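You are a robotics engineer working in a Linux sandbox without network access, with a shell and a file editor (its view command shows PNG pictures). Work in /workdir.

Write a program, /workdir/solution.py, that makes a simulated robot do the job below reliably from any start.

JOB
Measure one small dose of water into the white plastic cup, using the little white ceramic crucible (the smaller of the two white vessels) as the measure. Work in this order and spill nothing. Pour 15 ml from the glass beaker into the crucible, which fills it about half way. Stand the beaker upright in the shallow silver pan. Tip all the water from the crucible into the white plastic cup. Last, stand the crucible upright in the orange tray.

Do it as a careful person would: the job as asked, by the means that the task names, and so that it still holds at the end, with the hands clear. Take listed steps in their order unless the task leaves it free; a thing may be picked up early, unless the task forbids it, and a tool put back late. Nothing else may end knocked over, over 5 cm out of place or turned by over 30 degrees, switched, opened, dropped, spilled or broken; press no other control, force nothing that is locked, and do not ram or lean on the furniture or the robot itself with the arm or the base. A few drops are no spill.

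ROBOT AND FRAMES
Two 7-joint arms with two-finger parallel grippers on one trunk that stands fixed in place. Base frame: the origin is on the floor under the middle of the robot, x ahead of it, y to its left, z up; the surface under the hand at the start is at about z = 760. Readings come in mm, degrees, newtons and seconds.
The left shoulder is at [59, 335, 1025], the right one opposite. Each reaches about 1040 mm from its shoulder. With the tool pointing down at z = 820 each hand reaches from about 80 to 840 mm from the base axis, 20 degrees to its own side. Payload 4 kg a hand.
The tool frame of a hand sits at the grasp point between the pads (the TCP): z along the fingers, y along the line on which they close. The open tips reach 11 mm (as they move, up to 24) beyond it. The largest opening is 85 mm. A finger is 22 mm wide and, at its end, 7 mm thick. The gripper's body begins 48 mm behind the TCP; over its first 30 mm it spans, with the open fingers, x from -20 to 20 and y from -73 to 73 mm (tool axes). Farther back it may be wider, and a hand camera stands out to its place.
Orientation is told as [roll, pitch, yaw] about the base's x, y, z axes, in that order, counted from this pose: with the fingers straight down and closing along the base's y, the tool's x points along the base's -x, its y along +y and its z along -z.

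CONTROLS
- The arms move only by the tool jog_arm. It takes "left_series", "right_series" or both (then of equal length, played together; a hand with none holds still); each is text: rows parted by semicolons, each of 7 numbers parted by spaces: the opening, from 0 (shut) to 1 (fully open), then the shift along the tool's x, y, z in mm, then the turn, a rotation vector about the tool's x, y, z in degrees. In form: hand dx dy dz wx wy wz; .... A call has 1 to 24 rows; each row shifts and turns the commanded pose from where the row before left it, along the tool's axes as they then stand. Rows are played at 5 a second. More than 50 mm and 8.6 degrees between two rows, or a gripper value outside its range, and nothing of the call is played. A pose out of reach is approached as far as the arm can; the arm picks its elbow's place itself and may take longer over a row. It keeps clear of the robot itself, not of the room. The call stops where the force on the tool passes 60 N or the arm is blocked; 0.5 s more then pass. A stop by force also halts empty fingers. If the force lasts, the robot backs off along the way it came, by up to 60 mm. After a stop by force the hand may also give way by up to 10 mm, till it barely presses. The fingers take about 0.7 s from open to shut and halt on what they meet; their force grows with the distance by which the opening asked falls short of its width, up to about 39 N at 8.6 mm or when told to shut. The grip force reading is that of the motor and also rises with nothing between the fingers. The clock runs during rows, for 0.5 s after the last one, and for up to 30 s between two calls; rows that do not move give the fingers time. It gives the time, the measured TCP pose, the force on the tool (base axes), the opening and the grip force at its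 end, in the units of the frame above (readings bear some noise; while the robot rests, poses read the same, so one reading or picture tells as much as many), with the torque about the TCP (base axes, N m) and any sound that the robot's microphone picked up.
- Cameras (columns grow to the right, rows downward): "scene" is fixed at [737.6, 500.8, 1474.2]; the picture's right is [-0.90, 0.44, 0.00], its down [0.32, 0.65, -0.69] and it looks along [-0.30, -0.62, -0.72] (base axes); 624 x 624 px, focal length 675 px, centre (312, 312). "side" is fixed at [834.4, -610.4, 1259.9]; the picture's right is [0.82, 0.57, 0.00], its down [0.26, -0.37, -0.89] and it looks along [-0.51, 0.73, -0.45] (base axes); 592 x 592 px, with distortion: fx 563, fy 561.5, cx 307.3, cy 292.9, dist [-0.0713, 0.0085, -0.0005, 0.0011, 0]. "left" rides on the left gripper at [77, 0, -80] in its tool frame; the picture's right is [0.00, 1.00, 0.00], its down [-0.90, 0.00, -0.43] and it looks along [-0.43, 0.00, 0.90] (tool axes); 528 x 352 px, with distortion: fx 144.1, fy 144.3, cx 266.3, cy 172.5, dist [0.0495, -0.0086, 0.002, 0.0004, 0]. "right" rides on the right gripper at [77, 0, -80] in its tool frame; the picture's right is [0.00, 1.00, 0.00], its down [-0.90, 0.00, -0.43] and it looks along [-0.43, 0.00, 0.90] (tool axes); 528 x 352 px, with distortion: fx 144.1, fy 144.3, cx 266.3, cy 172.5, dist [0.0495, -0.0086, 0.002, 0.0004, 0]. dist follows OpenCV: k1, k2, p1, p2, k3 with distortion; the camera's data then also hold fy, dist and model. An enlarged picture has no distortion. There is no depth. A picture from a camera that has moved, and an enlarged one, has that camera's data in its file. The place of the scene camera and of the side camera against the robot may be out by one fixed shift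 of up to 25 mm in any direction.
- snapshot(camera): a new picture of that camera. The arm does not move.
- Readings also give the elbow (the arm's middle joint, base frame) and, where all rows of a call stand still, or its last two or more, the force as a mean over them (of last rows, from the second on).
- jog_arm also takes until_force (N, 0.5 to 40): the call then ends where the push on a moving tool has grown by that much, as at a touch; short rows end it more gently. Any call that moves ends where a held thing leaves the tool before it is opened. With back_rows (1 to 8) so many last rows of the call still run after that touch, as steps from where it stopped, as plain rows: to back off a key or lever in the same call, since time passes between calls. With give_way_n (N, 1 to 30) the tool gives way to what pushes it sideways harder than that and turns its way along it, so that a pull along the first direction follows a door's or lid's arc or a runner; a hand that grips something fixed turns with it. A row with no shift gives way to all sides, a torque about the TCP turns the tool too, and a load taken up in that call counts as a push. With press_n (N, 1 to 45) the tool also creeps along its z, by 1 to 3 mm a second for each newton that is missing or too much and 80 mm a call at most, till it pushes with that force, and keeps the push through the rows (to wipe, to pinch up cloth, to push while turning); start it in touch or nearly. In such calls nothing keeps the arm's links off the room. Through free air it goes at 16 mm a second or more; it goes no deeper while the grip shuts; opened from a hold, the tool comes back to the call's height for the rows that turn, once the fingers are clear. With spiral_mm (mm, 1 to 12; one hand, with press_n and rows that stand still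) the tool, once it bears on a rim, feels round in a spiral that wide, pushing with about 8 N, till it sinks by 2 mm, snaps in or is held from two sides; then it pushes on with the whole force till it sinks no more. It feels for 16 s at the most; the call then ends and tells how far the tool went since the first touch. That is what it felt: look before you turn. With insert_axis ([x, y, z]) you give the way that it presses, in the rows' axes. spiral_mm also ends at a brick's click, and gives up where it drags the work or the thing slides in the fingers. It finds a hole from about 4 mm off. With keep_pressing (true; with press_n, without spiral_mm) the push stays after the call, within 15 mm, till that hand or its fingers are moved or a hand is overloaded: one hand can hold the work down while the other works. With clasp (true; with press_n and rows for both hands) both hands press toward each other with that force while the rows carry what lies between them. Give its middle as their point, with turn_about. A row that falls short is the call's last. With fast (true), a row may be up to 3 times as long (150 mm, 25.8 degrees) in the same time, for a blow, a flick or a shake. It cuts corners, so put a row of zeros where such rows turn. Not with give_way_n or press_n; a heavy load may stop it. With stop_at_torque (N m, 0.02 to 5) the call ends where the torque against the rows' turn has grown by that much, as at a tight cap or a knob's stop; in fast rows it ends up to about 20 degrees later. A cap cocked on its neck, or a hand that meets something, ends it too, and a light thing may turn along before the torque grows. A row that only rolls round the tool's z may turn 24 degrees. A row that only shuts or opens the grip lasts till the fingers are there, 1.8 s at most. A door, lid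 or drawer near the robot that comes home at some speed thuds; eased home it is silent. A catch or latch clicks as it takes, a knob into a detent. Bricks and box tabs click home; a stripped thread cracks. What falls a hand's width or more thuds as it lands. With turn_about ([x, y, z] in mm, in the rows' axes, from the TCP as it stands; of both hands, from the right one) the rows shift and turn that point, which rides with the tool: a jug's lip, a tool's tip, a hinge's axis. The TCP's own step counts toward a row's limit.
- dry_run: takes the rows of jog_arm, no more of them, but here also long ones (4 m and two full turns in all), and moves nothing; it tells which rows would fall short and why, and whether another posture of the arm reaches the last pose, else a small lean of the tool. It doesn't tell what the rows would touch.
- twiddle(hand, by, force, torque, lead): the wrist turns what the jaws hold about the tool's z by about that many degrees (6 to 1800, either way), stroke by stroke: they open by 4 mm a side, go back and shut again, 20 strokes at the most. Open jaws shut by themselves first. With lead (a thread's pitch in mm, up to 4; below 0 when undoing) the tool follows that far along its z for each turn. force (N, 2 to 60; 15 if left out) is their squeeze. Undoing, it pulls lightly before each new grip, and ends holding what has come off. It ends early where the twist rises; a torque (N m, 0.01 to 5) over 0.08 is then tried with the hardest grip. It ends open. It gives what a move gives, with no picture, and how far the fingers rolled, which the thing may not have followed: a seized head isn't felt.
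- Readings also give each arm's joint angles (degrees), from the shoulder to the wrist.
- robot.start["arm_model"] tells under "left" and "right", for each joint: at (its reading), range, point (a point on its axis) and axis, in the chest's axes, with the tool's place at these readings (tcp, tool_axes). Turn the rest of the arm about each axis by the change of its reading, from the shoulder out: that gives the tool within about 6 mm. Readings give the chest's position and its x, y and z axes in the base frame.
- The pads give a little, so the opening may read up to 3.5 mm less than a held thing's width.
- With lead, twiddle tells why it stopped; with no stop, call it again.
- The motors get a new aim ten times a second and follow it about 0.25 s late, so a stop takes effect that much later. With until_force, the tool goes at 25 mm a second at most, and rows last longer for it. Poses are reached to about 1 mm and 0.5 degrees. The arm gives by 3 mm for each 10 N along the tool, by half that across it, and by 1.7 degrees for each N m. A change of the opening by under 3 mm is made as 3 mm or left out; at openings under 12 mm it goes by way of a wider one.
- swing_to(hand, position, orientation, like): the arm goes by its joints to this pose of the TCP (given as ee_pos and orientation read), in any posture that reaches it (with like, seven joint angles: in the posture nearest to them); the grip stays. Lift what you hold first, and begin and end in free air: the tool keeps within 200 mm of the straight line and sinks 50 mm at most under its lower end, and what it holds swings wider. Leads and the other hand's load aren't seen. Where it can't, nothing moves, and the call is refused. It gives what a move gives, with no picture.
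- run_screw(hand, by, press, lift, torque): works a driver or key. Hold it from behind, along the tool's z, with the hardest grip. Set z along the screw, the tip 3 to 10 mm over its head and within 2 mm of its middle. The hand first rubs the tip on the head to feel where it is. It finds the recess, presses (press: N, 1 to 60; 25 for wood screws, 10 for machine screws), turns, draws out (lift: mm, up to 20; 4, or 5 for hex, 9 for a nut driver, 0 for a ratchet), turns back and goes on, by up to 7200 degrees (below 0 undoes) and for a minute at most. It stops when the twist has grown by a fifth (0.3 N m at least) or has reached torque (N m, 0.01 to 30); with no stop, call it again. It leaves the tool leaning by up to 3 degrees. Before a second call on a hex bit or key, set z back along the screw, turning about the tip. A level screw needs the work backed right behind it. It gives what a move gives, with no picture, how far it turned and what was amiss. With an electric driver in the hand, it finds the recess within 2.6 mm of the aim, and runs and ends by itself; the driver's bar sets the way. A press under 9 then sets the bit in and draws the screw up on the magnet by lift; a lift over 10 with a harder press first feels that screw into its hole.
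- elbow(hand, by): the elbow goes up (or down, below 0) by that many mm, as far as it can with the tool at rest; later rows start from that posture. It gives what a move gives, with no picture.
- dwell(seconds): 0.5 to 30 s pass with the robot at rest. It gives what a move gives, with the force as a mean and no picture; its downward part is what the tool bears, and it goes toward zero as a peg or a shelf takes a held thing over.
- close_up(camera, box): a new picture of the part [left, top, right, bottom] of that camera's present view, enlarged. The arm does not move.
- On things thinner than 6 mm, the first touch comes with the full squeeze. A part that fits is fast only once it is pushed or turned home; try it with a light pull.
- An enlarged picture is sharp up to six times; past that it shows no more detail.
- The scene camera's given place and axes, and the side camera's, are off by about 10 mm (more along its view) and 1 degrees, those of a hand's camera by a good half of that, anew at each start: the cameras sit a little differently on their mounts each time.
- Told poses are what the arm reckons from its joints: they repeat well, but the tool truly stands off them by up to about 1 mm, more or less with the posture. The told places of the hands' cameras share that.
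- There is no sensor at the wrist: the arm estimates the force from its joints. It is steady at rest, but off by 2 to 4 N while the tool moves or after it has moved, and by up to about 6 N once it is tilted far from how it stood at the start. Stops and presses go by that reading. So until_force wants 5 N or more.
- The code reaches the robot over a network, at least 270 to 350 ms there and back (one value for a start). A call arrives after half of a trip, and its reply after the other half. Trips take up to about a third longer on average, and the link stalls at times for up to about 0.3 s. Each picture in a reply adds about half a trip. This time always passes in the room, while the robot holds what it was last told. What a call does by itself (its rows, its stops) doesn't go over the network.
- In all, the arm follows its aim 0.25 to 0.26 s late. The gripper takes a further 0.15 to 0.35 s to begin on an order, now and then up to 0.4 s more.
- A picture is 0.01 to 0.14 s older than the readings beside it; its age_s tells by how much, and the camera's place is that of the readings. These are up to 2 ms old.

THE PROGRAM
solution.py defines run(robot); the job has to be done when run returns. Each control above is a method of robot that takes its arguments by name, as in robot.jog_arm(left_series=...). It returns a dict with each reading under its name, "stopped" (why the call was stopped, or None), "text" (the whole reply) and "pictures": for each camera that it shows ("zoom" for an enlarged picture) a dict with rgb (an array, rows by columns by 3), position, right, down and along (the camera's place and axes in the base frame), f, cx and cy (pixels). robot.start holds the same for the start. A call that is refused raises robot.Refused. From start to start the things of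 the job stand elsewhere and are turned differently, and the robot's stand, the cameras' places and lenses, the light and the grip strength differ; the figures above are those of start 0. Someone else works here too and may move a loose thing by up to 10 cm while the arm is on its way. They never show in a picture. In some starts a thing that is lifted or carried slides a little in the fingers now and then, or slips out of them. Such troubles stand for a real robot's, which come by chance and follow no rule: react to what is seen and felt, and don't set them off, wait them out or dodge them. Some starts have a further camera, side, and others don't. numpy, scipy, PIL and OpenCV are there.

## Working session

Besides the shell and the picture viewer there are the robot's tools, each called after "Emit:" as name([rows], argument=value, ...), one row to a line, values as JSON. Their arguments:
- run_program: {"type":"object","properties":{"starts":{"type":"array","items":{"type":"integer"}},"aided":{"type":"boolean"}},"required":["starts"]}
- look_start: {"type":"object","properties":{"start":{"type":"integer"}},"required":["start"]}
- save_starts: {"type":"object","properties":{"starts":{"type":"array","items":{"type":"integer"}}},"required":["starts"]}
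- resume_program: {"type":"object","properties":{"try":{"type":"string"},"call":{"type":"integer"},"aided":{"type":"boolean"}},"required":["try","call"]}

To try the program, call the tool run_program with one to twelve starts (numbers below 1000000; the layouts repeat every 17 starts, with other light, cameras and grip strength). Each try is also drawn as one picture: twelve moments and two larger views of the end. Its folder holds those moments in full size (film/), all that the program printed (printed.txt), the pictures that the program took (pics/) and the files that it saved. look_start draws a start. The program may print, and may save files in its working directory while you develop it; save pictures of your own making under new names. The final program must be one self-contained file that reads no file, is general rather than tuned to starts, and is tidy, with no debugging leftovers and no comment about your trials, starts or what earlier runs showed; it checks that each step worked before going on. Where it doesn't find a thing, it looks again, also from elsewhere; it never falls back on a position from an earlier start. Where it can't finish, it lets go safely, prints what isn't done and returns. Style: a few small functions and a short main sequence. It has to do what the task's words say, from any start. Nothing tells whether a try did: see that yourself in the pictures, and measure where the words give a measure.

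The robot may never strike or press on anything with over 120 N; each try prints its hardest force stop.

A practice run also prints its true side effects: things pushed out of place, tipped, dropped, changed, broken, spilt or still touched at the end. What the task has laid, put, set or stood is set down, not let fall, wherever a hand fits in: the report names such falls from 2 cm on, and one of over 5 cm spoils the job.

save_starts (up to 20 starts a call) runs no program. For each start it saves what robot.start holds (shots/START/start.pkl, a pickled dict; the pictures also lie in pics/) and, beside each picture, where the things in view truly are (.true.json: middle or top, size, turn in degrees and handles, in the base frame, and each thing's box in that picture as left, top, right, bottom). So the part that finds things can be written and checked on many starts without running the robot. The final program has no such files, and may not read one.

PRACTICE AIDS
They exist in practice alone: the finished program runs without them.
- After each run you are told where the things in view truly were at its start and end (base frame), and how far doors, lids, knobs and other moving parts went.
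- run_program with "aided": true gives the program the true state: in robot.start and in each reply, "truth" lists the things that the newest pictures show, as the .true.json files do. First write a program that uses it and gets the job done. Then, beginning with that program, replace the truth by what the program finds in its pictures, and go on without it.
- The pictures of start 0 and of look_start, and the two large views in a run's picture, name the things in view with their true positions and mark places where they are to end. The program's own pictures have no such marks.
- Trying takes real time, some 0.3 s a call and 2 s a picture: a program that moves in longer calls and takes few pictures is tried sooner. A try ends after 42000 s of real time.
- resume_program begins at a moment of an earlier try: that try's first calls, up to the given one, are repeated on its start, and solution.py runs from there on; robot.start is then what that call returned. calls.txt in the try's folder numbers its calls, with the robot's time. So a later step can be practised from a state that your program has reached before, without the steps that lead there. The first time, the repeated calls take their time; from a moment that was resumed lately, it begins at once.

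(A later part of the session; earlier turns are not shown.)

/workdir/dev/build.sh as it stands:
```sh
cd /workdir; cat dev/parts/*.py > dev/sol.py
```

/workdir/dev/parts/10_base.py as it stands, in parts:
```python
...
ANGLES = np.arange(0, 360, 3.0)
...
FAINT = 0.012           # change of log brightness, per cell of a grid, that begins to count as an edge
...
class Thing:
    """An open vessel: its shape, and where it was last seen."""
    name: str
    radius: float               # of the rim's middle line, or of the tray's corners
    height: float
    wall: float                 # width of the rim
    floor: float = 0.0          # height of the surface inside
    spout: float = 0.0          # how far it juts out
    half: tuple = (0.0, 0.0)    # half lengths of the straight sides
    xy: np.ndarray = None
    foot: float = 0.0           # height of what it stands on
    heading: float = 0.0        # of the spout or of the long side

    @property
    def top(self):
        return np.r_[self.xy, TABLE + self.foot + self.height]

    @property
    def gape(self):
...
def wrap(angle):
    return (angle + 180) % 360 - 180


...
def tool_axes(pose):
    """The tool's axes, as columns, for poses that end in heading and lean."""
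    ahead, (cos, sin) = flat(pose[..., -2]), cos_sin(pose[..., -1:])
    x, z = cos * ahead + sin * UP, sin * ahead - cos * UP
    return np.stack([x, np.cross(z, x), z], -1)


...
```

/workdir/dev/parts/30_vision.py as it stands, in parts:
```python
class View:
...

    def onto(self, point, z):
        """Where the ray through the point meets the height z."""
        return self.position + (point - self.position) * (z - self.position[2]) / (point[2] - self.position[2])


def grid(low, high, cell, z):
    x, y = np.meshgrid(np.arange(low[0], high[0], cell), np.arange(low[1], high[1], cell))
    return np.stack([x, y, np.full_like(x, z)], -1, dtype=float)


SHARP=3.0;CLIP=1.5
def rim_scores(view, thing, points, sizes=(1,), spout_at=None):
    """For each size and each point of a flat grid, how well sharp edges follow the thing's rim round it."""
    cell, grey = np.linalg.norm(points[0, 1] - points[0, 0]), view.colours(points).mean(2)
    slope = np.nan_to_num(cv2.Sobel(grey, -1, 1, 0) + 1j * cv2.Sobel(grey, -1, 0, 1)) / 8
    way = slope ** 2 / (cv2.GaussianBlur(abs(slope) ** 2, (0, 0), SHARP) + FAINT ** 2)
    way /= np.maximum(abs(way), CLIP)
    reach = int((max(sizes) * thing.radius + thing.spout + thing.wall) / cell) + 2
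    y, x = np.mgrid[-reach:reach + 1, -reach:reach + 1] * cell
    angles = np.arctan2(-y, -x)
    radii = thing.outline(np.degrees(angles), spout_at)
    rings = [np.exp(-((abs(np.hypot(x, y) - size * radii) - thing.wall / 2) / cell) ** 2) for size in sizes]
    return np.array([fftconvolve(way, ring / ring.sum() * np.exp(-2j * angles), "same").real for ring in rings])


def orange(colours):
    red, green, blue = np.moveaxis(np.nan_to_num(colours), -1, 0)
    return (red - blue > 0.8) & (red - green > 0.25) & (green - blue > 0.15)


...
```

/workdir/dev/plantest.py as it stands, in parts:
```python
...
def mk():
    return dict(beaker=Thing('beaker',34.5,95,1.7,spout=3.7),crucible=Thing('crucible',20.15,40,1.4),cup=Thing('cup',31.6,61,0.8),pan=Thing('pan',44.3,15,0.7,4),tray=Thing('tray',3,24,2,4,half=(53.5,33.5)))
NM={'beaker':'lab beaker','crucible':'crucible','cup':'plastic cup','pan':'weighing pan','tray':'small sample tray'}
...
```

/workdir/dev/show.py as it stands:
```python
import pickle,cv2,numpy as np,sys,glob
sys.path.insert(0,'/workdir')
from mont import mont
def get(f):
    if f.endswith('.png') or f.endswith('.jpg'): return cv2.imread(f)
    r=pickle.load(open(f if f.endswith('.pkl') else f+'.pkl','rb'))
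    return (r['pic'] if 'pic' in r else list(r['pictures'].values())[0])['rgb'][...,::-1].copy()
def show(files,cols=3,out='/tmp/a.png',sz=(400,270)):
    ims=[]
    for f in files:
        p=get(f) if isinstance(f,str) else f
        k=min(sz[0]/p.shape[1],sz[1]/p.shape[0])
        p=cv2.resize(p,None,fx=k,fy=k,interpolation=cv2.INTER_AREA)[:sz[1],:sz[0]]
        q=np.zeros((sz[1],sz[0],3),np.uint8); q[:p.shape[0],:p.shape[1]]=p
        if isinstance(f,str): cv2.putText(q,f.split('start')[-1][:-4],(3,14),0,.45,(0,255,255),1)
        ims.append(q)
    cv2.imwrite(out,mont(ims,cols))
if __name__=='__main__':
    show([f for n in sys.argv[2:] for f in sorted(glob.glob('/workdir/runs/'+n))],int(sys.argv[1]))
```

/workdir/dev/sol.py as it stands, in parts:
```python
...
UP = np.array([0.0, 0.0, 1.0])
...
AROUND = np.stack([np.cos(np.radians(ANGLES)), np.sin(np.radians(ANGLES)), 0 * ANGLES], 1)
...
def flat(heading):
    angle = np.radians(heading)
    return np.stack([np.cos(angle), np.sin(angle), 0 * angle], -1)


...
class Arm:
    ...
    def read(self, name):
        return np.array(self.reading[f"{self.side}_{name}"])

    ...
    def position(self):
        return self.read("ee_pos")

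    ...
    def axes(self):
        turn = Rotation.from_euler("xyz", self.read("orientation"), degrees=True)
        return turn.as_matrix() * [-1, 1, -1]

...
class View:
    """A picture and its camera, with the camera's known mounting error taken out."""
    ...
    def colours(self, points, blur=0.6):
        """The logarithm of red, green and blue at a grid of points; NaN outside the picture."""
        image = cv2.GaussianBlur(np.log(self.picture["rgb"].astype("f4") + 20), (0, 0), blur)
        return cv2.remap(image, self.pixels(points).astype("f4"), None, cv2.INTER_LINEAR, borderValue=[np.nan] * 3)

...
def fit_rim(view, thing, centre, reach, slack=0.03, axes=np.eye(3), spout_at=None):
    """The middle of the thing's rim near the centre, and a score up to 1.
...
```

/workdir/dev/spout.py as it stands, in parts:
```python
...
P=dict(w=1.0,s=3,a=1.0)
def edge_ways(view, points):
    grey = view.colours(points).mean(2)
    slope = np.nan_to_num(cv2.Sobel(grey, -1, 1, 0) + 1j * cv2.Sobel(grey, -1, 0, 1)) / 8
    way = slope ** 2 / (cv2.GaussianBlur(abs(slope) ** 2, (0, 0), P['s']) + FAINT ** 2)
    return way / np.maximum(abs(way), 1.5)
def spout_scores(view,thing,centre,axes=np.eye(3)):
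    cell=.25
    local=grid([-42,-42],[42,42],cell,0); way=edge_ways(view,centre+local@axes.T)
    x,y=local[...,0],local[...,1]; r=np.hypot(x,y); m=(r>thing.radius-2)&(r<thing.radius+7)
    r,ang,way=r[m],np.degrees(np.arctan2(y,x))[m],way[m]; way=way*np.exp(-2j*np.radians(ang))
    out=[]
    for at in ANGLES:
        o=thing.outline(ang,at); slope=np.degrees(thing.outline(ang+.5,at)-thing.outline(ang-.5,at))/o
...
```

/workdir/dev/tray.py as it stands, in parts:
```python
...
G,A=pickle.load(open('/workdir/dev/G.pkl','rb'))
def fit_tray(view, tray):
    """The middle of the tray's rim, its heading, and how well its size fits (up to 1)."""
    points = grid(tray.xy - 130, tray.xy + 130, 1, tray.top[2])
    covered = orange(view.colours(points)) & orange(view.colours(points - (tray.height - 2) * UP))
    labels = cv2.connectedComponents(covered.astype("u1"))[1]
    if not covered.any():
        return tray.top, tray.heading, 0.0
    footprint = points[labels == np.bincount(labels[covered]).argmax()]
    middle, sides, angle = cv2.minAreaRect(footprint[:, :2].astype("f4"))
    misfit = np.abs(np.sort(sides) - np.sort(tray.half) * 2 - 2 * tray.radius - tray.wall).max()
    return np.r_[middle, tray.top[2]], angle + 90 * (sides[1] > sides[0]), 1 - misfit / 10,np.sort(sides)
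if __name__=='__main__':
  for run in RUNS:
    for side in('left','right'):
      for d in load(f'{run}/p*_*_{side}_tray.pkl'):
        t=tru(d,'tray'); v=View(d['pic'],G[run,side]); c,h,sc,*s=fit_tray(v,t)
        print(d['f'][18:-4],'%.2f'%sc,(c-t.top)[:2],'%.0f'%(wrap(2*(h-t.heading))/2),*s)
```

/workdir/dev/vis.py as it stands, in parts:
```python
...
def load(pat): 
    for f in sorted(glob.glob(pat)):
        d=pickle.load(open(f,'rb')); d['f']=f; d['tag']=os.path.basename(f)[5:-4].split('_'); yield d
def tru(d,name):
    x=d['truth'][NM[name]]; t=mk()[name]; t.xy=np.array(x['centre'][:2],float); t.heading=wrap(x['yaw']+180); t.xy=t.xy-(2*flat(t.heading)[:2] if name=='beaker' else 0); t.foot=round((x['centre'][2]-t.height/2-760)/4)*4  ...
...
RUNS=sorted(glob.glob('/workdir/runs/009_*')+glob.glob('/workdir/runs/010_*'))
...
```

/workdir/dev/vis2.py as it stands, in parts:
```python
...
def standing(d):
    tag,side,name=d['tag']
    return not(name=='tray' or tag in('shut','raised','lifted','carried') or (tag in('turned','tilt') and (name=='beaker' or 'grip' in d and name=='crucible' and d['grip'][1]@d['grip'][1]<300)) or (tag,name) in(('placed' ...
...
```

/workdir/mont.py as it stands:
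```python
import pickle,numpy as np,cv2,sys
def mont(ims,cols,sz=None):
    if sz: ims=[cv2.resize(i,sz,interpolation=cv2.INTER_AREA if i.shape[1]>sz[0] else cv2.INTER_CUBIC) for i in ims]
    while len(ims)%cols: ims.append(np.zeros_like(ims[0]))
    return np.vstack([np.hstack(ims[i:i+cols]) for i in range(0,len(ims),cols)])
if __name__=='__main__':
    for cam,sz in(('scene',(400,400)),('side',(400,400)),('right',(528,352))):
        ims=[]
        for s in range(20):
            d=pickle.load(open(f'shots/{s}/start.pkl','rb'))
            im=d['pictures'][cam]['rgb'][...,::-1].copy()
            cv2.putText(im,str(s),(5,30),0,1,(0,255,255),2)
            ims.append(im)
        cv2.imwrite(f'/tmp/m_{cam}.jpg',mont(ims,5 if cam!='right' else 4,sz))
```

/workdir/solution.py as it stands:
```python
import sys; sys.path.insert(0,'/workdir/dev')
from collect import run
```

```bash
cd /workdir; python3 dev/show.py 4 '007_*/pre.pkl' '007_*/post.pkl' '007_*/c1.pkl' '007_*/p1.pkl' ; cat runs/007_start17/solution.py | head -70
```

```text
import sys; sys.path.insert(0,'/workdir/dev')
from pourx import *
P={17:(-3,[52,55,58,59,59,59,55,51,47]),34:(-3,[52,55,57]+[57]*9+[54,51,48]),51:(-10,[52,54.5,56]+[56]*18+[52,48]),68:(-3,[52,55,58,61,61,57,53,49,47])}
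def run(robot):
    t0=time.time()
    off,seq=P[int(os.getcwd().split('start')[-1])]
    b=B(robot); h='right'
    bk=np.array([431,-39,807.]); cr=np.array([468,62,780.]); sp=190; A=30
    b.go(h,[380,-200,950,180,0]); b.r=robot.elbow(hand=h,by=-220)
    b.go('left',[430,260,1000,90,0])
    b.go('left',[431,110,880,90,-40]); b.zoom('left',bk,60,'lvl0')
    b.go('left',[468,200,860,90,-45])
    G=np.array([bk[0],bk[1],828]); zt=axes(sp,A)[:,2]
    b.go(h,[*(G+[0,0,110]),sp,A]); b.go(h,[*(G-zt*80),sp,A]); b.zoom(h,bk+[0,0,30],50,'pre')
    b.go(h,[*G,sp,A],mm=15)
    b.go(h,[*G,sp,A],g=0,hold=6); print('gripped',time.time()-t0)
    b.go(h,[*(G+[0,0,70]),sp,A],mm=10)
    b.go(h,[420,62,898,0,30],mm=12,deg=6); print('carried',time.time()-t0)
    b.go(h,[330,62,900,0,30],mm=15); b.zoom(h,[468,62,760],90,'dry')
    b.go(h,[420,62,898,0,30],mm=15)
    _,at=setup(robot,off)
    b.play(h,[at(t) for t in np.arange(3,48.1,3)]+[at(49)]*3)
    b.zoom(h,[468,62,805],35,'p0'); print('ready',time.time()-t0)
    b.play(h,[at(t) for t in seq]);print('poured',time.time()-t0)
    b.zoom(h,[468,62,805],35,'p1')
    b.play(h,[at(t) for t in np.arange(44,39,-2)])
    b.zoom(h,[468,62,805],35,'p2')
    b.play(h,[at(t) for t in np.arange(36,-1,-4)]);print('back',time.time()-t0)
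    b.go(h,[330,62,900,0,30],mm=15); b.zoom(h,[468,62,760],90,'wet')
    b.go(h,[*(G+[0,0,70]),sp,A],mm=12,deg=7); b.go(h,[*G,sp,A],mm=10); b.go(h,[*G,sp,A],g=1,hold=5)
    b.go(h,[*(G-zt*80),sp,A]); b.zoom(h,bk+[0,0,30],50,'post')
    b.go(h,[400,-250,940,180,0])
    b.go('left',[431,110,880,90,-40]); b.zoom('left',bk,60,'lvl1')
    b.go('left',[468,62+10,900,90,-45]); b.zoom('left',[468,62,795],26,'c1')
    print('end',time.time()-t0)
```

View /tmp/a.png

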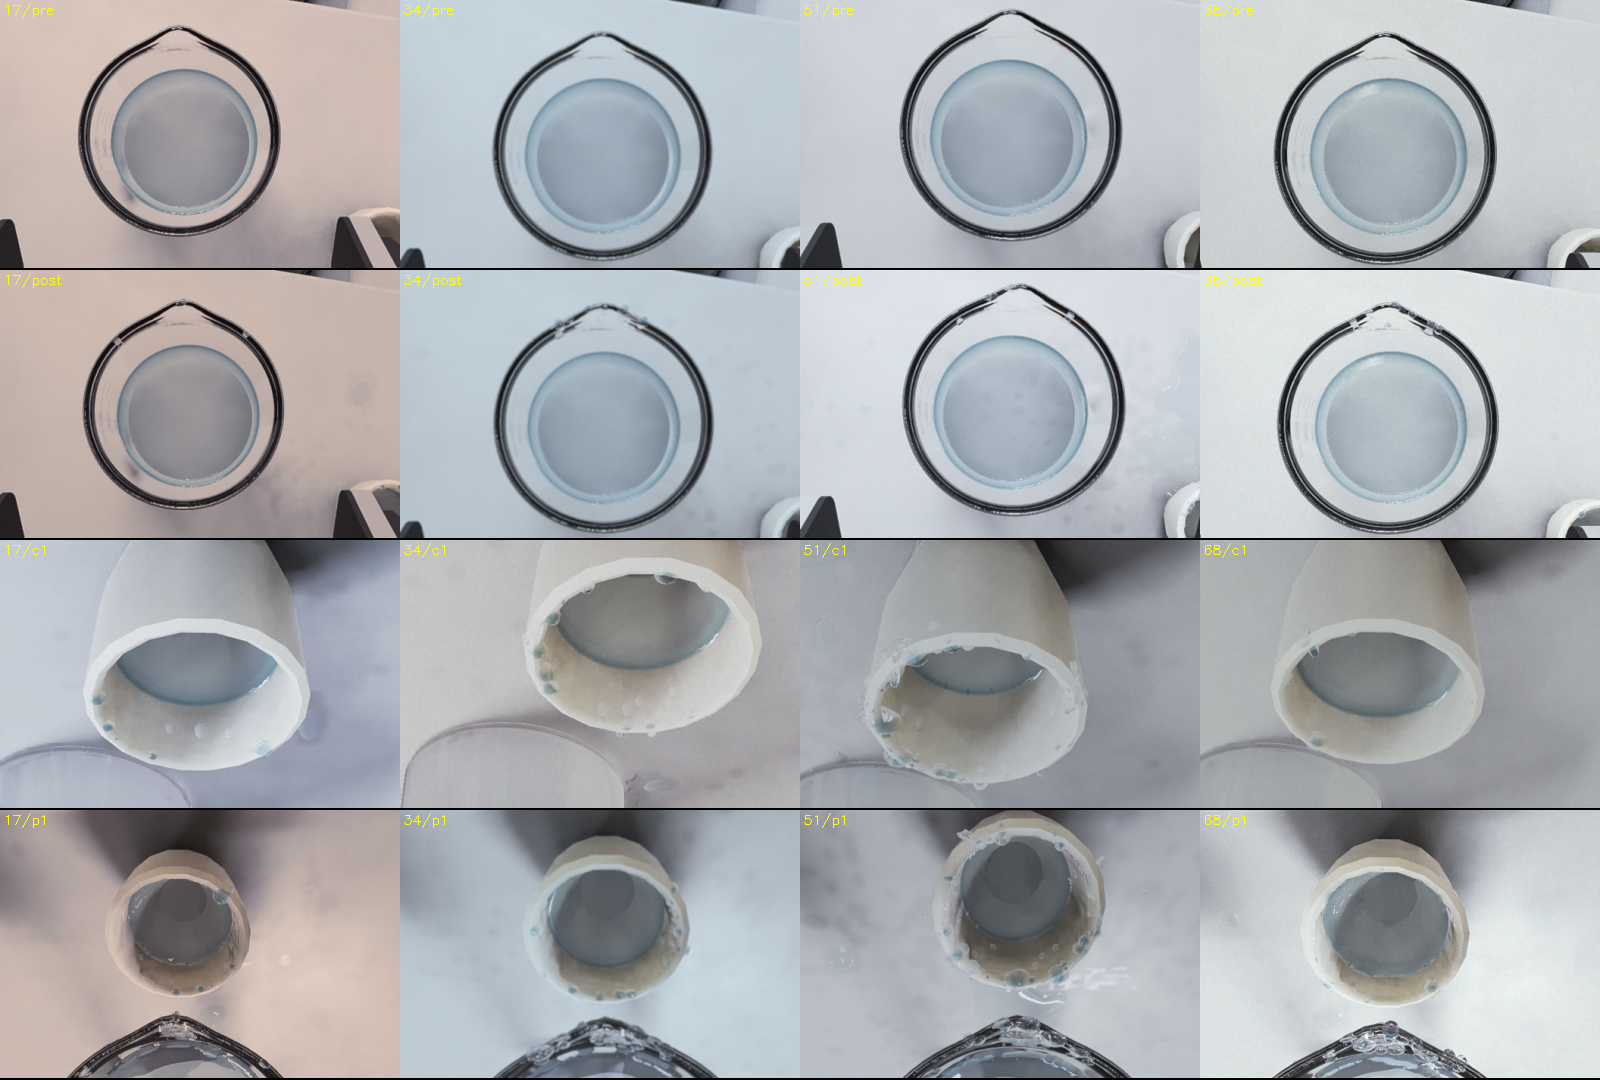

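```bash
cd /workdir; cat dev/cal1.py; echo ----; cat dev/tri.py; echo ---; cat dev/x.py | head -60; cat shots/0/pics/*scene*.true.json | head -c 2500
```

```text
import sys; sys.path.insert(0,'/workdir/dev')
from geo import *
from scipy.optimize import least_squares
from scipy.ndimage import map_coordinates
def L(f): return list(pickle.load(open(f+'.pkl','rb'))['pictures'].values())[0]
def hit(c,uv,z):
    d=c['along']+(uv[0]-c['cx'])/c['f']*c['right']+(uv[1]-c['cy'])/c['f']*c['down']; return c['position']+d*(z-c['position'][2])/d[2]
def polar(c,ctr,rs,im,n=120):
    uv=np.array([proj(c,circ(ctr,r,n)) for r in rs]); return map_coordinates(im,[uv[...,1],uv[...,0]],order=1,mode='nearest')
if __name__=='__main__':
  from scipy.optimize import minimize
  ims=[]
  for s in(17,34,51,68):
    for n in('pre','post'):
        c=L(f'runs/007_start{s}/{n}'); im=c['rgb'].astype(float); g=cv2.GaussianBlur(im.mean(2),(0,0),1); bl=cv2.GaussianBlur(np.log((im[...,2]+5)/(im[...,0]+5)),(0,0),1)
        f=lambda p: np.mean(polar(c,[p[0],p[1],855],[p[2]-.6,p[2],p[2]+.6],g))
        p=min(([x,y,r] for x in np.arange(419,444,1.5) for y in np.arange(-51,-26,1.5) for r in(33.5,34.5,35.5)),key=f); p=minimize(f,p,method='Nelder-Mead').x
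        # true camera offset from known centre
        def e(q): v=polar(c,[p[0]+q[2],p[1]+q[3],760+q[0]],[q[1]-.4,q[1]+.4],bl); return np.mean(v[1]-v[0])
        q=min(([h,r,x,y] for h in np.arange(42,58,2) for r in(33,) for x in np.arange(-4,4.1,.5) for y in np.arange(-4,4.1,.5)),key=e)
        q=minimize(lambda v:e([v[0],33,v[1],v[2]]),[q[0],q[2],q[3]],method='Nelder-Mead').x
        print(s,n,p.round(2),q.round(2),c['position'])
        v=c['rgb'][...,::-1].copy()
        for u in np.vstack([proj(c,circ([p[0],p[1],855],p[2],36)),proj(c,circ([p[0]+q[1],p[1]+q[2],760+q[0]],33,36))]): cv2.circle(v,tuple(np.round(u).astype(int)),1,(0,0,255),-1)
        ims.append(v[:,88:440])
  from show import show
  show(ims,4,sz=(352,354))
----
import pickle,cv2,numpy as np
def ray(c,u,v):
    K=np.array([[c['f'],0,c['cx']],[0,c.get('fy',c['f']),c['cy']],[0,0,1]])
    x,y=cv2.undistortPoints(np.array([[[u,v]]],float),K,np.array(c.get('dist',np.zeros(5))))[0,0]
    d=c['along']+x*c['right']+y*c['down']; return c['position'],d/np.linalg.norm(d)
def tri(*rays):
    A=sum(np.eye(3)-np.outer(d,d) for p,d in rays); b=sum((np.eye(3)-np.outer(d,d))@p for p,d in rays)
    X=np.linalg.solve(A,b); return X.round(),[round(np.linalg.norm(np.cross(X-p,d))) for p,d in rays]
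def onz(r,z,k=2): p,d=r; return (p+d*(z-p[k])/d[k]).round()
P=lambda s,c: pickle.load(open(f'shots/{s}/start.pkl','rb'))['pictures'][c]
if __name__=='__main__':
    X,e=tri(ray(P(6,'side'),388,95),ray(P(6,'scene'),516,79)); print('cab FR',X,e)
    print('cab FL',onz(ray(P(6,'side'),359,118),X[2]),onz(ray(P(6,'side'),359,118),X[0],0))
    print('12 FL',onz(ray(P(12,'scene'),289,66),X[2]),'FR',onz(ray(P(12,'side'),519,76),X[2]))
    print('17 FR',onz(ray(P(17,'scene'),255,130),X[2]))
    print('table corners 6',onz(ray(P(6,'scene'),294,229),760),onz(ray(P(6,'scene'),585,250),760))
    print('bench 6',onz(ray(P(6,'side'),229,287),900),onz(ray(P(6,'side'),480,288),900))
    print('table corners 17',onz(ray(P(17,'scene'),343,242),760))
    print('monitor 0',tri(ray(P(0,'scene'),72,226),ray(P(17,'scene'),560,398)))
    r1=pickle.load(open('runs/003_start0/room1.pkl','rb'))['pictures']['right'];r2=pickle.load(open('runs/003_start0/room2.pkl','rb'))['pictures']['right']
    print('monitor top',tri(ray(r1,385,125),ray(r2,497,65)),'low',tri(ray(r1,352,226),ray(r2,425,195)))
    print('wall',onz(ray(r1,270,208),760),'pipe',tri(ray(r1,221,128),ray(r2,273,90)),'sill',tri(ray(r1,193,123),ray(r2,246,82)))
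    print('beam',tri(ray(P(6,'side'),209,342),ray(P(6,'scene'),213,214)))
    import json
    for s in range(17):
        c=P(s,'right'); g=cv2.cvtColor(c['rgb'],cv2.COLOR_RGB2HSV); m=(((g[...,0]>160)|(g[...,0]<3))&(g[...,1]>70)&(g[...,2]>70)); m[:,150:]=0; m[:100]=0
        v,u=np.nonzero(m); i=u.argmax(); print(s,'pad edge',onz(ray(c,u[i],v[i]),760))
---
import numpy as np, pickle, os, sys, time
from scipy.spatial.transform import Rotation as Rot
R0=np.diag([-1.,1,-1])
Z=np.array([0,0,1.])
def pose(r,h): return np.array(r[h+'_ee_pos']), Rot.from_euler('xyz',r[h+'_orientation'],degrees=True).as_matrix()@R0
def axes(head,lean): return Rot.from_euler('yz',[lean,head-180],degrees=True).as_matrix()@R0
def hd(a): return np.array([np.cos(np.radians(a)),np.sin(np.radians(a)),0])
def rows_for(cur,path,g):
    rows=[];p,R=cur
    for q in path:
        R2=axes(q[3],q[4])
        rows.append(' '.join('%.3f'%v for v in [g,*(R.T@(q[:3]-p)),*Rot.from_matrix(R.T@R2).as_rotvec(degrees=True)]))
        p,R=q[:3],R2
    return rows,(p,R)
class B:
    def __init__(s,robot):
        s.robot=robot; s.r=robot.start
        s.cmd={h:pose(s.r,h) for h in('left','right')}
        s.q={h:np.r_[s.cmd[h][0],a,0] for h,a in(('left',-180),('right',180))}
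        s.g={h:(1 if s.r[h+'_finger_force']<10 else 0) for h in s.q}
    def go(s,h,q,g=None,mm=30,deg=7,hold=0,**kw):
        q=np.array(q,float); d=q-s.q[h]
        if g is not None: s.g[h]=g
        n=int(max(np.linalg.norm(d[:3])/mm,np.linalg.norm(d[3:])/deg))+1
        s.play(h,[s.q[h]+d*(i+1)/n for i in range(n)]+[q]*hold,**kw)
    def play(s,h,path,**kw):
        rows,s.cmd[h]=rows_for(s.cmd[h],path,s.g[h]); s.q[h]=q=path[-1]
        for i in range(0,len(rows),24):
            s.r=s.robot.jog_arm(**{h+'_series':';'.join(rows[i:i+24])},**kw)
            if s.r['stopped']: break
        p,R=pose(s.r,h)
        e=Rot.from_matrix(axes(q[3],q[4]).T@R).as_rotvec(degrees=True)
        print('%.1f'%s.r['clock'],h,np.round(q,1),'err',np.round(p-q[:3],1),np.round(e,2),s.r['stopped'],s.r[h+'_joint angles'],'w',s.r[h+'_gripper_width'],s.r[h+'_finger_force'],s.r[h+'_wrist_force'])
        if s.r['stopped'] or np.linalg.norm(p-q[:3])>3 or np.linalg.norm(e)>1.2: print('SHORT',s.r['text'].split('\n')[-1]); s.cmd[h]=(p,R); s.q[h]=np.r_[p,q[3:]]
    def save(s,r,name):
        r=dict(r); r['state']={k:v for k,v in s.r.items() if k!='pictures'}
        pickle.dump(r,open(name+'.pkl','wb'))
    def snap(s,cam,name):
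        r=s.robot.snapshot(camera=cam); s.save(r,name); return r
    def box(s,cam,box,name):
        r=s.robot.close_up(camera=cam,box=box); s.save(r,name); return r
    def zoom(s,cam,P,rad,name):
        c0=s.robot.start['pictures'][cam]; c=dict(c0)
        if cam in s.q:
            p0,R0_=pose(s.robot.start,cam); p,R=pose(s.r,cam); D=R@R0_.T
            c['position']=p+D@(c0['position']-p0)
            for k in('right','down','along'): c[k]=D@c0[k]
        v=np.array(P)-c['position']; z=v@c['along']; x=v@c['right']/z; y=v@c['down']/z
        k=c.get('dist',[0,0]); q=x*x+y*y; m=1+k[0]*q+k[1]*q*q
        u=c['cx']+c['f']*x*m; w=c['cy']+c['f']*y*m; a=c['f']*rad/z
        H,W=c0['rgb'].shape[:2]
        return s.box(cam,[max(0,int(u-a)),max(0,int(w-a)),min(W,int(u+a)),min(H,int(w+a))],name)
{"time_s": 0.0, "things": [{"name": "lab beaker", "centre": [431.0, -39.0, 807.0], "size": [75.0, 71.0, 95.0], "yaw": 10.0, "tilt": 0, "foot_top_z": [760.0, 855.0], "box": [326, 273, 380, 358]}, {"name": "crucible", "centre": [468.0, 62.0, 780.0], "size": [42.0, 42.0, 40.0], "yaw": -9.0, "tilt": 0, "foot_top_z": [760.0, 800.0], "box": [349, 369, 382, 409]}, {"name": "weighing pan", "centre": [442.0, -208.0, 768.0], "size": [90.0, 90.0, 15.0], "yaw": -159.0, "tilt": 0, "foot_top_z": [760.0, 775.0], "box": [264, 243, 322, 287]}, {"name": "plastic cup", "centre": [671.0, 214.0, 790.0], "size": [64.0, 62.0, 61.0], "yaw": 135.0, "tilt": 0, "foot_top_z": [760.0, 821.0], "box": [233, 520, 296, 594]}, {"name": "small sample tray", "centre": [690.0, 36.0, 772.0], "size": [115.0, 75.0, 24.0], "yaw": -50.0, "tilt": 0, "foot_top_z": [760.0, 784.0], "box": [135, 403, 249, 493]}, {"name": "bench cloth", "centre": [363.0, 618.0, 901.0], "corners": [[469.0, 532.0, 901.0], [447.0, 728.0, 901.0], [250.0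, 707.0, 901.0], [271.0, 511.0, 901.0]], "top_z": 902.0, "own_corners": [[250.0, 707.0, 901.0], [271.0, 511.0, 901.0], [469.0, 532.0, 901.0], [447.0, 728.0, 901.0]], "lies_open": 1.0}]}
```

```bash
cd /workdir; cat > dev/lvl.py <<'EOF'
import sys; sys.path.insert(0,'/workdir/dev')
from plantest import *
np.set_printoptions(suppress=True,precision=2,linewidth=200)
def L(f): return list(pickle.load(open(f+'.pkl','rb'))['pictures'].values())[0]
def edge(view,rim,depths,radii,opening=None,axes=np.eye(3)):
    # depths, radii same shape (N,)
    def ring(r): return rim+r[:,None,None]*AROUND-depths[:,None,None]*UP
    a,b=view.colours(ring(radii-.4),1.0),view.colours(ring(radii+.4),1.0); d=a-b; s=d[...,2]-d[...,0]
    if opening:
        p=ring(radii+.4); q=view.position+(p-view.position)*((rim[2]-view.position[2])/(p[...,2:]-view.position[2]))
        s=np.where(np.linalg.norm(q-rim,axis=2)<opening-1,s,np.nan)
    return np.nansum(s,1)/(np.isfinite(s).sum(1)+10)
if __name__=='__main__':
  T=mk()
  for s in (17,34,51,68):
    for n in('p1','p2','c1'):
        v=View(L(f'/workdir/runs/007_start{s}/{n}')); t=T['crucible']; c,sc=fit_rim(v,t,np.array([468,62,800.]),16,.1)
        D,Rr=np.meshgrid(np.arange(4,30,.2),np.arange(15,20,.1)); e=edge(v,c,D.ravel(),Rr.ravel(),19.4); i=e.argmax()
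        e=e.reshape(D.shape)
        print(s,n,'%.2f'%sc,c,'depth %.1f r %.1f e %.3f'%(D.flat[i],Rr.flat[i],e.max()),[(round(float(Rr[k,0]),1),round(float(D[0,e[k].argmax()]),1)) for k in (20,25,30,35)])
    for n in('pre','post','lvl0','lvl1'):
        v=View(L(f'/workdir/runs/007_start{s}/{n}')); t=T['beaker']; c,sc=fit_rim(v,t,np.array([433,-39,855.]),16,.12,spout_at=190)
        D,Rr=np.meshgrid(np.arange(35,55,.1),np.arange(31,35,.1)); e=edge(v,c,D.ravel(),Rr.ravel()); i=e.argmax(); e=e.reshape(D.shape)
        print(s,n,'%.2f'%sc,c,'depth %.1f r %.1f e %.3f'%(D.flat[i],Rr.flat[i],e.max()),[(round(float(Rr[k,0]),1),round(float(D[0,e[k].argmax()]),1)) for k in (15,20,25)])
EOF
cd dev; python3 lvl.py
```

```text
17 p1 0.48 [461.95  68.11 793.08] depth 12.2 r 16.6 e 0.099 [(17.0, 13.0), (17.5, 14.0), (18.0, 14.8), (18.5, 15.8)]
17 p2 0.50 [462.82  68.38 792.72] depth 13.4 r 16.6 e 0.105 [(17.0, 14.6), (17.5, 15.8), (18.0, 17.0), (18.5, 18.0)]
17 c1 0.45 [466.5   61.69 802.06] depth 12.8 r 16.3 e 0.131 [(17.0, 13.6), (17.5, 14.0), (18.0, 14.4), (18.5, 14.8)]
17 pre 0.63 [432.8  -47.02 841.64] depth 50.6 r 34.2 e 0.120 [(32.5, 41.1), (33.0, 43.8), (33.5, 46.7)]
17 post 0.60 [433.11 -46.25 841.54] depth 54.9 r 34.2 e 0.114 [(32.5, 45.3), (33.0, 48.0), (33.5, 51.0)]
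17 lvl0 0.41 [428.87 -53.64 854.52] depth 46.4 r 34.4 e 0.022 [(32.5, 46.3), (33.0, 46.5), (33.5, 46.5)]
17 lvl1 0.40 [428.89 -53.64 854.39] depth 51.5 r 34.0 e 0.014 [(32.5, 51.2), (33.0, 51.6), (33.5, 51.7)]
34 p1 0.41 [470.08  61.08 805.03] depth 11.6 r 16.6 e 0.102 [(17.0, 12.4), (17.5, 13.4), (18.0, 14.0), (18.5, 15.0)]
34 p2 0.51 [469.48  61.12 805.78] depth 11.6 r 16.5 e 0.102 [(17.0, 13.0), (17.5, 14.2), (18.0, 15.2), (18.5, 16.4)]
34 c1 0.43 [474.36  69.94 797.16] depth 12.2 r 16.7 e 0.112 [(17.0, 12.4), (17.5, 13.0), (18.0, 13.6), (18.5, 14.0)]
34 pre 0.67 [437.52 -38.1  857.3 ] depth 40.7 r 32.2 e 0.081 [(32.5, 42.3), (33.0, 45.1), (33.5, 47.8)]
34 post 0.64 [437.84 -37.61 857.53] depth 44.0 r 32.0 e 0.077 [(32.5, 46.9), (33.0, 49.8), (33.5, 52.6)]
34 lvl0 0.19 [435.65   2.45 859.02] depth 40.4 r 31.2 e 0.006 [(32.5, 41.1), (33.0, 41.4), (33.5, 41.5)]
34 lvl1 0.18 [434.27   3.05 859.05] depth 44.0 r 32.9 e 0.006 [(32.5, 43.8), (33.0, 44.1), (33.5, 44.4)]
51 p1 0.39 [474.56  56.87 803.37] depth 19.0 r 15.9 e 0.093 [(17.0, 21.8), (17.5, 22.8), (18.0, 23.8), (18.5, 24.8)]
51 p2 0.47 [473.9   56.69 804.09] depth 18.4 r 15.7 e 0.104 [(17.0, 22.8), (17.5, 24.4), (18.0, 26.0), (18.5, 27.4)]
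51 c1 0.37 [462.61  59.94 801.57] depth 18.8 r 15.8 e 0.108 [(17.0, 20.0), (17.5, 20.4), (18.0, 21.0), (18.5, 21.4)]
51 pre 0.65 [430.1  -35.92 858.43] depth 47.4 r 33.7 e 0.105 [(32.5, 41.4), (33.0, 43.9), (33.5, 46.4)]
51 post 0.61 [430.69 -34.62 857.18] depth 52.2 r 34.1 e 0.077 [(32.5, 44.2), (33.0, 46.6), (33.5, 49.3)]
51 lvl0 0.38 [427.14 -42.74 856.03] depth 44.5 r 33.1 e 0.019 [(32.5, 44.5), (33.0, 44.5), (33.5, 44.6)]
51 lvl1 0.37 [426.75 -47.41 855.13] depth 41.9 r 32.5 e 0.013 [(32.5, 41.9), (33.0, 41.7), (33.5, 53.7)]
68 p1 0.45 [465.27  65.48 802.1 ] depth 10.6 r 18.4 e 0.100 [(17.0, 8.2), (17.5, 8.8), (18.0, 9.8), (18.5, 10.8)]
68 p2 0.47 [467.95  65.27 807.51] depth 9.0 r 17.0 e 0.102 [(17.0, 9.0), (17.5, 10.2), (18.0, 11.4), (18.5, 12.4)]
68 c1 0.46 [463.68  55.94 795.59] depth 9.2 r 16.7 e 0.114 [(17.0, 9.6), (17.5, 10.0), (18.0, 10.6), (18.5, 11.0)]
68 pre 0.68 [438.72 -42.8  858.83] depth 39.7 r 32.1 e 0.107 [(32.5, 42.0), (33.0, 44.7), (33.5, 47.4)]
68 post 0.64 [438.49 -42.12 858.87] depth 43.2 r 31.8 e 0.102 [(32.5, 47.1), (33.0, 50.0), (33.5, 52.7)]
68 lvl0 0.13 [428.2    4.06 858.97] depth 39.6 r 31.0 e 0.004 [(32.5, 40.0), (33.0, 40.2), (33.5, 40.4)]
68 lvl1 0.12 [424.74 -32.26 857.15] depth 53.2 r 33.6 e 0.005 [(32.5, 52.4), (33.0, 52.6), (33.5, 53.0)]
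```

```bash
cd /workdir; python3 dev/show.py 4 '0[01][09]_*/p*_tilt_right_beaker.pkl' '010_start[14]/p*_turned_right_beaker.pkl' '010_start1[16]/p*_lifted_right_beaker.pkl'
```

```text
(no output)
```

View /tmp/a.png

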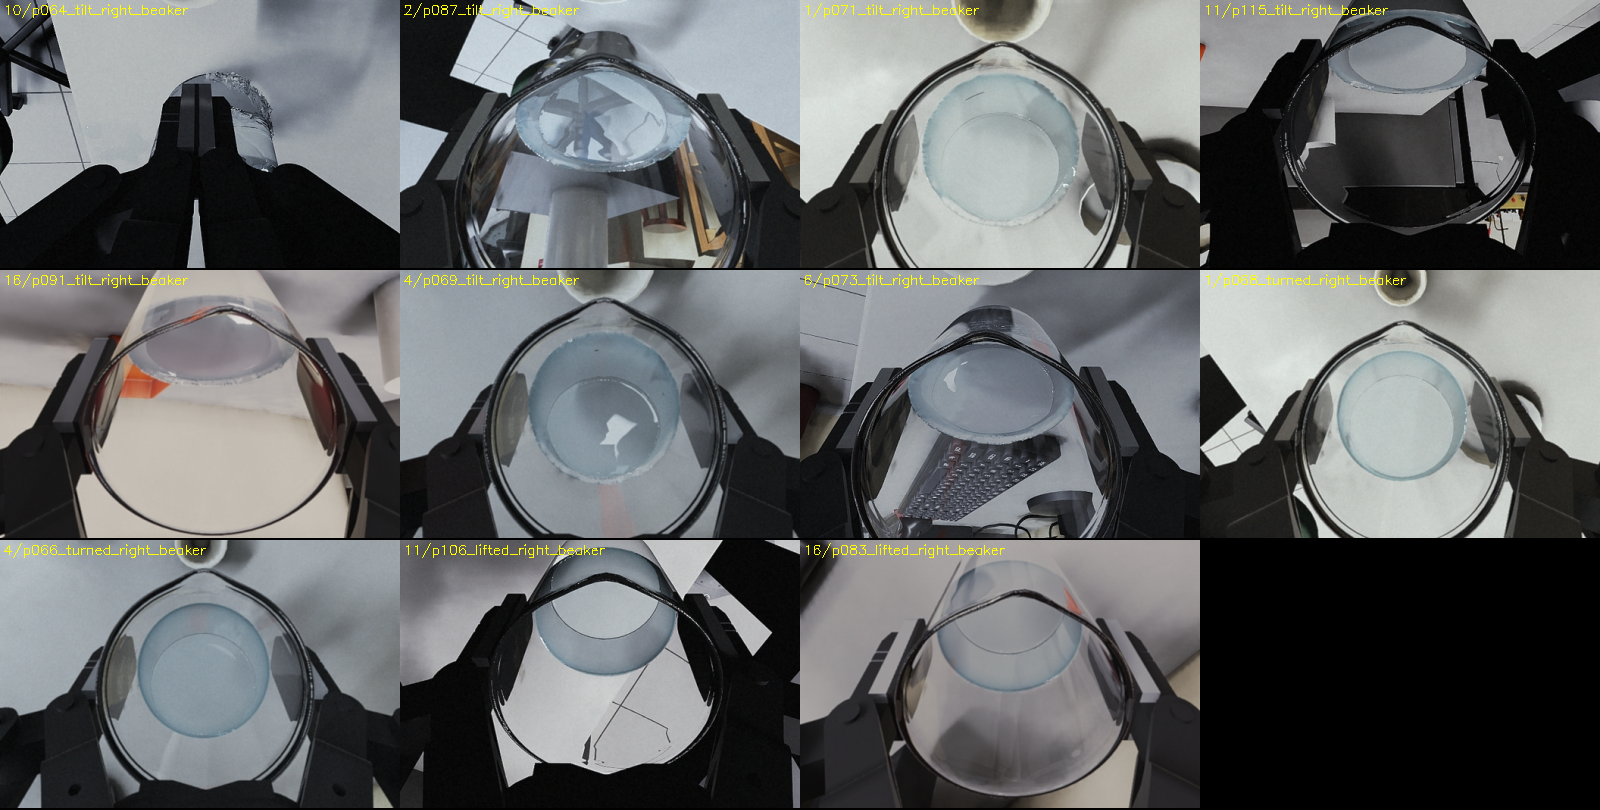

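```bash
cd /workdir; python3 - <<'EOF'
import re
p='dev/parts/30_vision.py'; s=open(p).read()
old=s[s.index('SHARP=3.0'):s.index('    reach = int(')]
new='''def edge_ways(view, points):
    """For a grid of points, the direction of the edge there as a doubled angle; long where it is sharp."""
    grey = view.colours(points).mean(2)
    slope = np.nan_to_num(cv2.Sobel(grey, -1, 1, 0) + 1j * cv2.Sobel(grey, -1, 0, 1)) / 8
    ways = slope ** 2 / (cv2.GaussianBlur(abs(slope) ** 2, (0, 0), 3) + FAINT ** 2)
    return ways / np.maximum(abs(ways), 1.5)


def rim_scores(view, thing, points, sizes=(1,), spout_at=None):
    """For each size and each point of a flat grid, how well sharp edges follow the thing's rim round it."""
    cell, ways = np.linalg.norm(points[0, 1] - points[0, 0]), edge_ways(view, points)
'''
s=s.replace(old,new).replace('fftconvolve(way,','fftconvolve(ways,')
s+='''

def fit_tray(view, tray):
    """The middle of the tray's rim, its heading, and a score up to 1 for its size."""
    points = grid(tray.xy - 130, tray.xy + 130, 1, tray.top[2])
    covered = orange(view.colours(points)) & orange(view.colours(points - (tray.height - 2) * UP))
    if not covered.any():
        return tray.top, tray.heading, 0.0
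    patches = cv2.connectedComponents(covered.astype("u1"))[1]
    footprint = points[patches == np.bincount(patches[covered]).argmax()]
    middle, sides, angle = cv2.minAreaRect(footprint[:, :2].astype("f4"))
    misfit = np.abs(np.sort(sides) - 2 * np.sort(tray.half) - 2 * tray.radius).max()
    return np.r_[middle, tray.top[2]], angle + 90 * (sides[1] > sides[0]), 1 - misfit / 15


def spout_scores(view, thing, rim):
    """For each of the ANGLES, how well the rim slants there as on the two flanks of a spout."""
    angles, radii = np.mgrid[0:360:0.5, thing.radius - 4:thing.radius + 8:0.3]
    slant = edge_ways(view, rim + radii[..., None] * flat(angles)).imag
    outline = thing.outline(angles, 0)
    flanks = -np.gradient(outline, axis=0) * np.exp(-((radii - outline) / thing.wall) ** 2)
    return np.array([np.sum(slant * np.roll(flanks, int(2 * at), 0)) for at in ANGLES]) / abs(flanks).sum()


def water_depth(view, vessel, rim, axes=np.eye(3)):
    """How far below the rim the water crosses the vessel's axis, and how clear its bluish edge is."""
    depths = np.arange(3, 0.8 * vessel.height, 0.1)[:, None, None]
    spokes = AROUND @ axes.T
    spokes -= axes[:, 2] * spokes[:, 2:] / axes[2, 2]
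    inside, outside = (rim - depths * axes[:, 2] + (vessel.bore - vessel.taper * depths + side) * spokes
                       for side in (-0.4, 0.4))
    step = view.colours(inside, blur=1.0) - view.colours(outside, blur=1.0)
    bluer = np.clip(step[..., 2] - step[..., 0], -0.15, 0.15)
    if vessel.name != "beaker":
        bluer[np.linalg.norm(view.onto(outside, rim[2]) - rim, axis=2) > vessel.bore] = np.nan
    scores = np.nansum(bluer, 1) / (np.isfinite(bluer).sum(1) + 10)
    return depths.flat[scores.argmax()], scores.max()
'''
s=s.replace('''    def onto(self, point, z):
        """Where the ray through the point meets the height z."""
        return self.position + (point - self.position) * (z - self.position[2]) / (point[2] - self.position[2])''','''    def onto(self, points, z):
        """Where the rays through the points meet the height z."""
        rays = points - self.position
        return self.position + rays * (z - self.position[2]) / rays[..., 2:]''')
open(p,'w').write(s)
p='dev/parts/10_base.py'; s=open(p).read()
s=s.replace('''    xy: np.ndarray = None
''','''    bore: float = 0.0           # inner radius at the rim
    taper: float = 0.0          # how much that shrinks with each mm of depth
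    xy: np.ndarray = None
''')
open(p,'w').write(s)
p='dev/plantest.py'; s=open(p).read()
s=s.replace("spout=3.7)","spout=3.7,bore=33)").replace("20.15,40,1.4)","20.15,40,1.4,bore=17.95,taper=.115)")
open(p,'w').write(s)
EOF
sh dev/build.sh; cat > dev/lvl2.py <<'EOF'
from vis2 import *
G,A=pickle.load(open('/workdir/dev/G.pkl','rb'))
def stateaxes(d,side):
    st=d['state']; return np.array(st[side+'_ee_pos']),Rotation.from_euler('xyz',st[side+'_orientation'],degrees=True).as_matrix()*[-1,1,-1]
for run in RUNS:
  line=run[-7:]
  for side in('left','right'):
    for d in load(f'{run}/p*_*_{side}_beaker.pkl'):
        t=tru(d,'beaker'); v=View(d['pic'],G[run,side]); tag=d['tag'][0]
        if standing(d):
            c,sc=fit_rim(v,t,t.top,14,spout_at=t.heading); ax=np.eye(3)
            if sc>.3: s=spout_scores(v,t,c); e=wrap(ANGLES[s.argmax()]-t.heading); tag+='' if abs(e)<7 else '!'
        else:
            p,R=stateaxes(d,side); lean,rim=d['grip']; ax=R@tool_axes(np.array([0,lean])).T
            c,sc=fit_rim(v,t,p+R@rim,12,.12,ax,0)
            if tag=='shut': line+=' L%d'%lean
        if sc>.25: dd,k=water_depth(v,t,c,ax); line+=' %s %.1f(%d)'%(tag[:6],dd,k*1000)
  print(line)
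EOF
cd dev; python3 lvl2.py
```

```text
start10 tour0 44.9(46) tour0 46.0(44) tour1 45.0(40) tour2 45.5(49) over 43.5(64) near 43.8(67) at 45.0(52) L30 shut 45.0(55)
_start2 tour0 45.1(29) tour0 44.2(31) tour2 45.1(51) over 44.7(106) near 44.8(105) at 45.9(61) L20 shut 45.7(62) lifted 44.8(40) turned 42.3(47) tilt 39.7(21) carrie 45.4(67) placed 45.0(109)
_start1 tour0 44.8(37) tour1 44.7(37) tour2! 45.2(23) over 44.9(68) near 45.0(65) at 45.0(59) L40 shut 45.0(61) raised 45.0(62) lifted 45.0(63) turned 45.3(70) tilt 43.9(42) carrie 45.2(62) placed 45.1(76)
start11 tour0 43.6(33) tour1 45.6(36) tour2 44.9(51) tour0 44.3(32) tour2 45.0(43) over 44.6(47) near 44.6(47) at 45.1(44) L10 shut 45.2(47) again 44.6(48) over 44.5(48) near 44.6(50) at 45.1(47) L10 shut 44.5(47) raised 45.0(52) lifted 45.2(66) turned 44.0(39) tilt 48.9(16) carrie 44.9(64) placed 44.8(64)
start15 tour0 46.7(58) tour1 44.5(32) tour2 43.7(53)
start16 tour0 45.4(39) over 45.6(66) near 45.7(64) at 45.8(30) L10 shut 45.8(32) raised 45.8(37) lifted 45.0(40) turned 45.2(45) tilt 17.5(27) carrie 46.1(44) placed 45.6(75)
_start4 tour2 45.0(28) tour0! 43.9(19) tour1 43.7(30) tour2 43.8(40) over 44.7(84) near 45.0(81) at 44.8(71) L40 shut 40.2(76) raised 44.7(79) lifted 44.6(83) turned 38.7(42) tilt 43.9(37) carrie 40.4(48) placed 45.1(70)
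_start6 tour0 45.2(47) tour1 45.1(56) tour2 44.7(28) tour0 45.2(60) tour1 44.6(59) tour2 44.7(50) over 44.4(111) near 44.5(108) at 45.1(54) L20 shut 45.0(53) raised 44.9(60) lifted 45.0(61) turned 41.2(51) tilt 41.8(24) carrie 45.2(63) placed 44.8(112)
```

```bash
cd /workdir/dev; cat > inh.py <<'EOF'
from vis2 import *
G,A=pickle.load(open('/workdir/dev/G.pkl','rb'))
def stateaxes(d,side):
    st=d['state']; return np.array(st[side+'_ee_pos']),Rotation.from_euler('xyz',st[side+'_orientation'],degrees=True).as_matrix()*[-1,1,-1]
if __name__=='__main__':
 for name in('beaker','crucible'):
  for run in RUNS:
   line=run[-7:]
   for side in('left','right'):
    for d in load(f'{run}/p*_*_{side}_{name}.pkl'):
        if standing(d) or 'grip' not in d or d['tag'][0] in('placed',): continue
        t=mk()[name]; v=View(d['pic'],G[run,side]); tag=d['tag'][0]
        p,R=stateaxes(d,side); lean,rim=d['grip']; ax=R@tool_axes(np.array([0,lean])).T
        tc=np.array(d['truth'][NM[name]]['centre'])+ax[:,2]*(t.height/2+.3)-(2*ax[:,0] if name=='beaker' else 0)
        c,sc=fit_rim(v,t,p+R@rim,12,.12,ax,0)
        if tag=='shut': line+=' L%d'%lean
        e=ax.T@(c-tc); line+=' %s(%d) %.1f %.1f %.1f|'%(tag[:2],sc*100,*e)
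   print(line)
EOF
python3 inh.py; cd ..; python3 dev/show.py 3 '010_start4/p*_shut_right_beaker.pkl'  '010_start4/p*_raised_right_beaker.pkl' '010_start4/p*_carried_right_beaker.pkl'
```

```text
start10 L30 sh(47) 0.2 -0.7 -1.1| li(21) -3.6 -0.8 41.6| tu(18) -6.1 0.1 38.2| ti(3) 14.9 12.8 28.6| ca(2) 181.4 5.0 72.7|
_start2 L20 sh(43) -1.3 0.4 -0.6| li(44) -0.3 1.2 -0.9| tu(28) -0.6 0.3 -3.9| ti(30) -0.3 -0.0 -4.5| ca(45) 0.5 0.2 -0.1|
_start1 L40 sh(59) -0.7 -0.6 -1.3| ra(57) -0.8 -0.3 -1.0| li(59) -0.5 -0.2 -0.5| tu(56) 0.4 0.8 -0.9| ti(49) 0.5 0.3 -0.5| ca(56) 0.5 -0.2 -1.1|
start11 L10 sh(40) -0.7 -0.3 -1.3| ra(20) 8.0 -3.2 27.5| L10 sh(41) -0.0 -0.5 -1.4| ra(42) -0.2 0.3 -0.5| li(43) 0.1 -0.1 -0.1| tu(41) 0.2 -0.1 -1.1| ti(39) 1.2 -0.3 -1.6| ca(43) 1.0 -0.0 -0.8|
start15
start16 L10 sh(54) 1.3 0.8 0.4| ra(50) 0.8 0.9 0.2| li(47) 0.6 -0.0 -0.3| tu(43) -0.1 0.2 0.0| ti(54) 0.0 -0.3 0.9| ca(50) 0.0 0.2 0.5|
_start4 L40 sh(53) -0.5 -1.2 -5.5| ra(55) -0.3 -0.5 -0.6| li(58) 0.3 -0.5 -0.8| tu(56) 2.2 0.8 -3.4| ti(53) 0.4 0.0 -0.7| ca(58) 1.1 0.9 -3.2|
_start6 L20 sh(49) -0.4 -0.0 -0.9| ra(48) -0.2 -0.2 -0.3| li(49) 0.0 0.4 -0.2| tu(31) -0.2 -0.3 -5.4| ti(30) 0.3 -0.7 -0.2| ca(46) 0.3 -0.7 -0.3|
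start10 L45 sh(44) 0.2 -0.3 -1.7| li(45) 0.1 -0.5 -2.9| tu(37) 0.1 -0.0 -0.2| ti(34) 0.4 -0.1 0.7| ca(49) 0.8 -0.3 -0.5|
_start2 L35 sh(46) -0.1 0.4 0.6| li(50) -0.2 0.8 0.8| ca(49) -0.7 0.7 0.3| L45 sh(50) -0.0 -0.1 0.4| li(49) 0.3 -0.4 -0.0| tu(46) -0.2 -0.5 0.9| ti(47) -0.1 -0.3 0.8| ca(49) -0.1 0.0 0.6|
_start1 L35 sh(52) -0.0 -0.6 1.6| ra(52) 0.2 0.7 0.5| li(49) -0.1 0.1 0.3| tu(42) -0.0 -0.2 0.2| ti(36) -0.7 -0.5 0.2| ca(42) -1.8 0.6 -0.3|
start11 L35 sh(55) 0.6 0.5 1.4| ra(48) 0.2 0.7 1.6| li(51) 0.2 0.5 1.2| ca(52) -0.3 0.2 1.0| L35 sh(54) -0.3 -0.1 1.4| ra(51) 0.5 0.1 1.5| li(50) -0.4 0.4 0.6| tu(39) 0.6 -0.3 1.5| ti(41) 1.1 -0.4 1.6| ca(46) -0.6 -0.2 0.9|
start15 L45 sh(52) 0.2 -0.5 0.4| ra(52) -0.1 0.2 0.1| li(54) -0.4 -0.2 -0.2| ca(55) -0.9 0.5 0.3|
start16 L45 sh(53) 0.1 0.7 0.6| ra(50) -0.3 0.7 0.1| li(56) -0.8 1.2 0.2| ca(51) -0.2 0.7 0.5| L45 sh(53) -0.1 0.4 0.3| ra(51) 0.4 0.3 -0.3| li(55) -0.3 -0.0 0.3| tu(47) 0.5 0.4 0.2| ti(39) 0.7 -0.1 -0.5| ca(58) 0.3 0.0 0.4|
_start4 L35 sh(52) -0.4 -0.1 0.9| ra(57) -0.6 0.1 0.8| li(54) -0.3 -0.1 0.3| tu(43) 0.3 -0.3 1.1| ti(42) -0.4 0.1 1.4| ca(48) -0.2 0.1 0.6|
_start6 L35 sh(10) -55.9 -33.8 -14.9| ra(39) -2.2 -2.2 9.9| L45 sh(51) -1.3 0.4 1.4| ra(53) -1.2 0.3 1.3| li(53) -1.4 0.4 1.1| tu(52) -0.5 0.0 0.2| ti(44) -0.1 0.8 1.7| ca(52) 0.3 0.8 0.9|
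```

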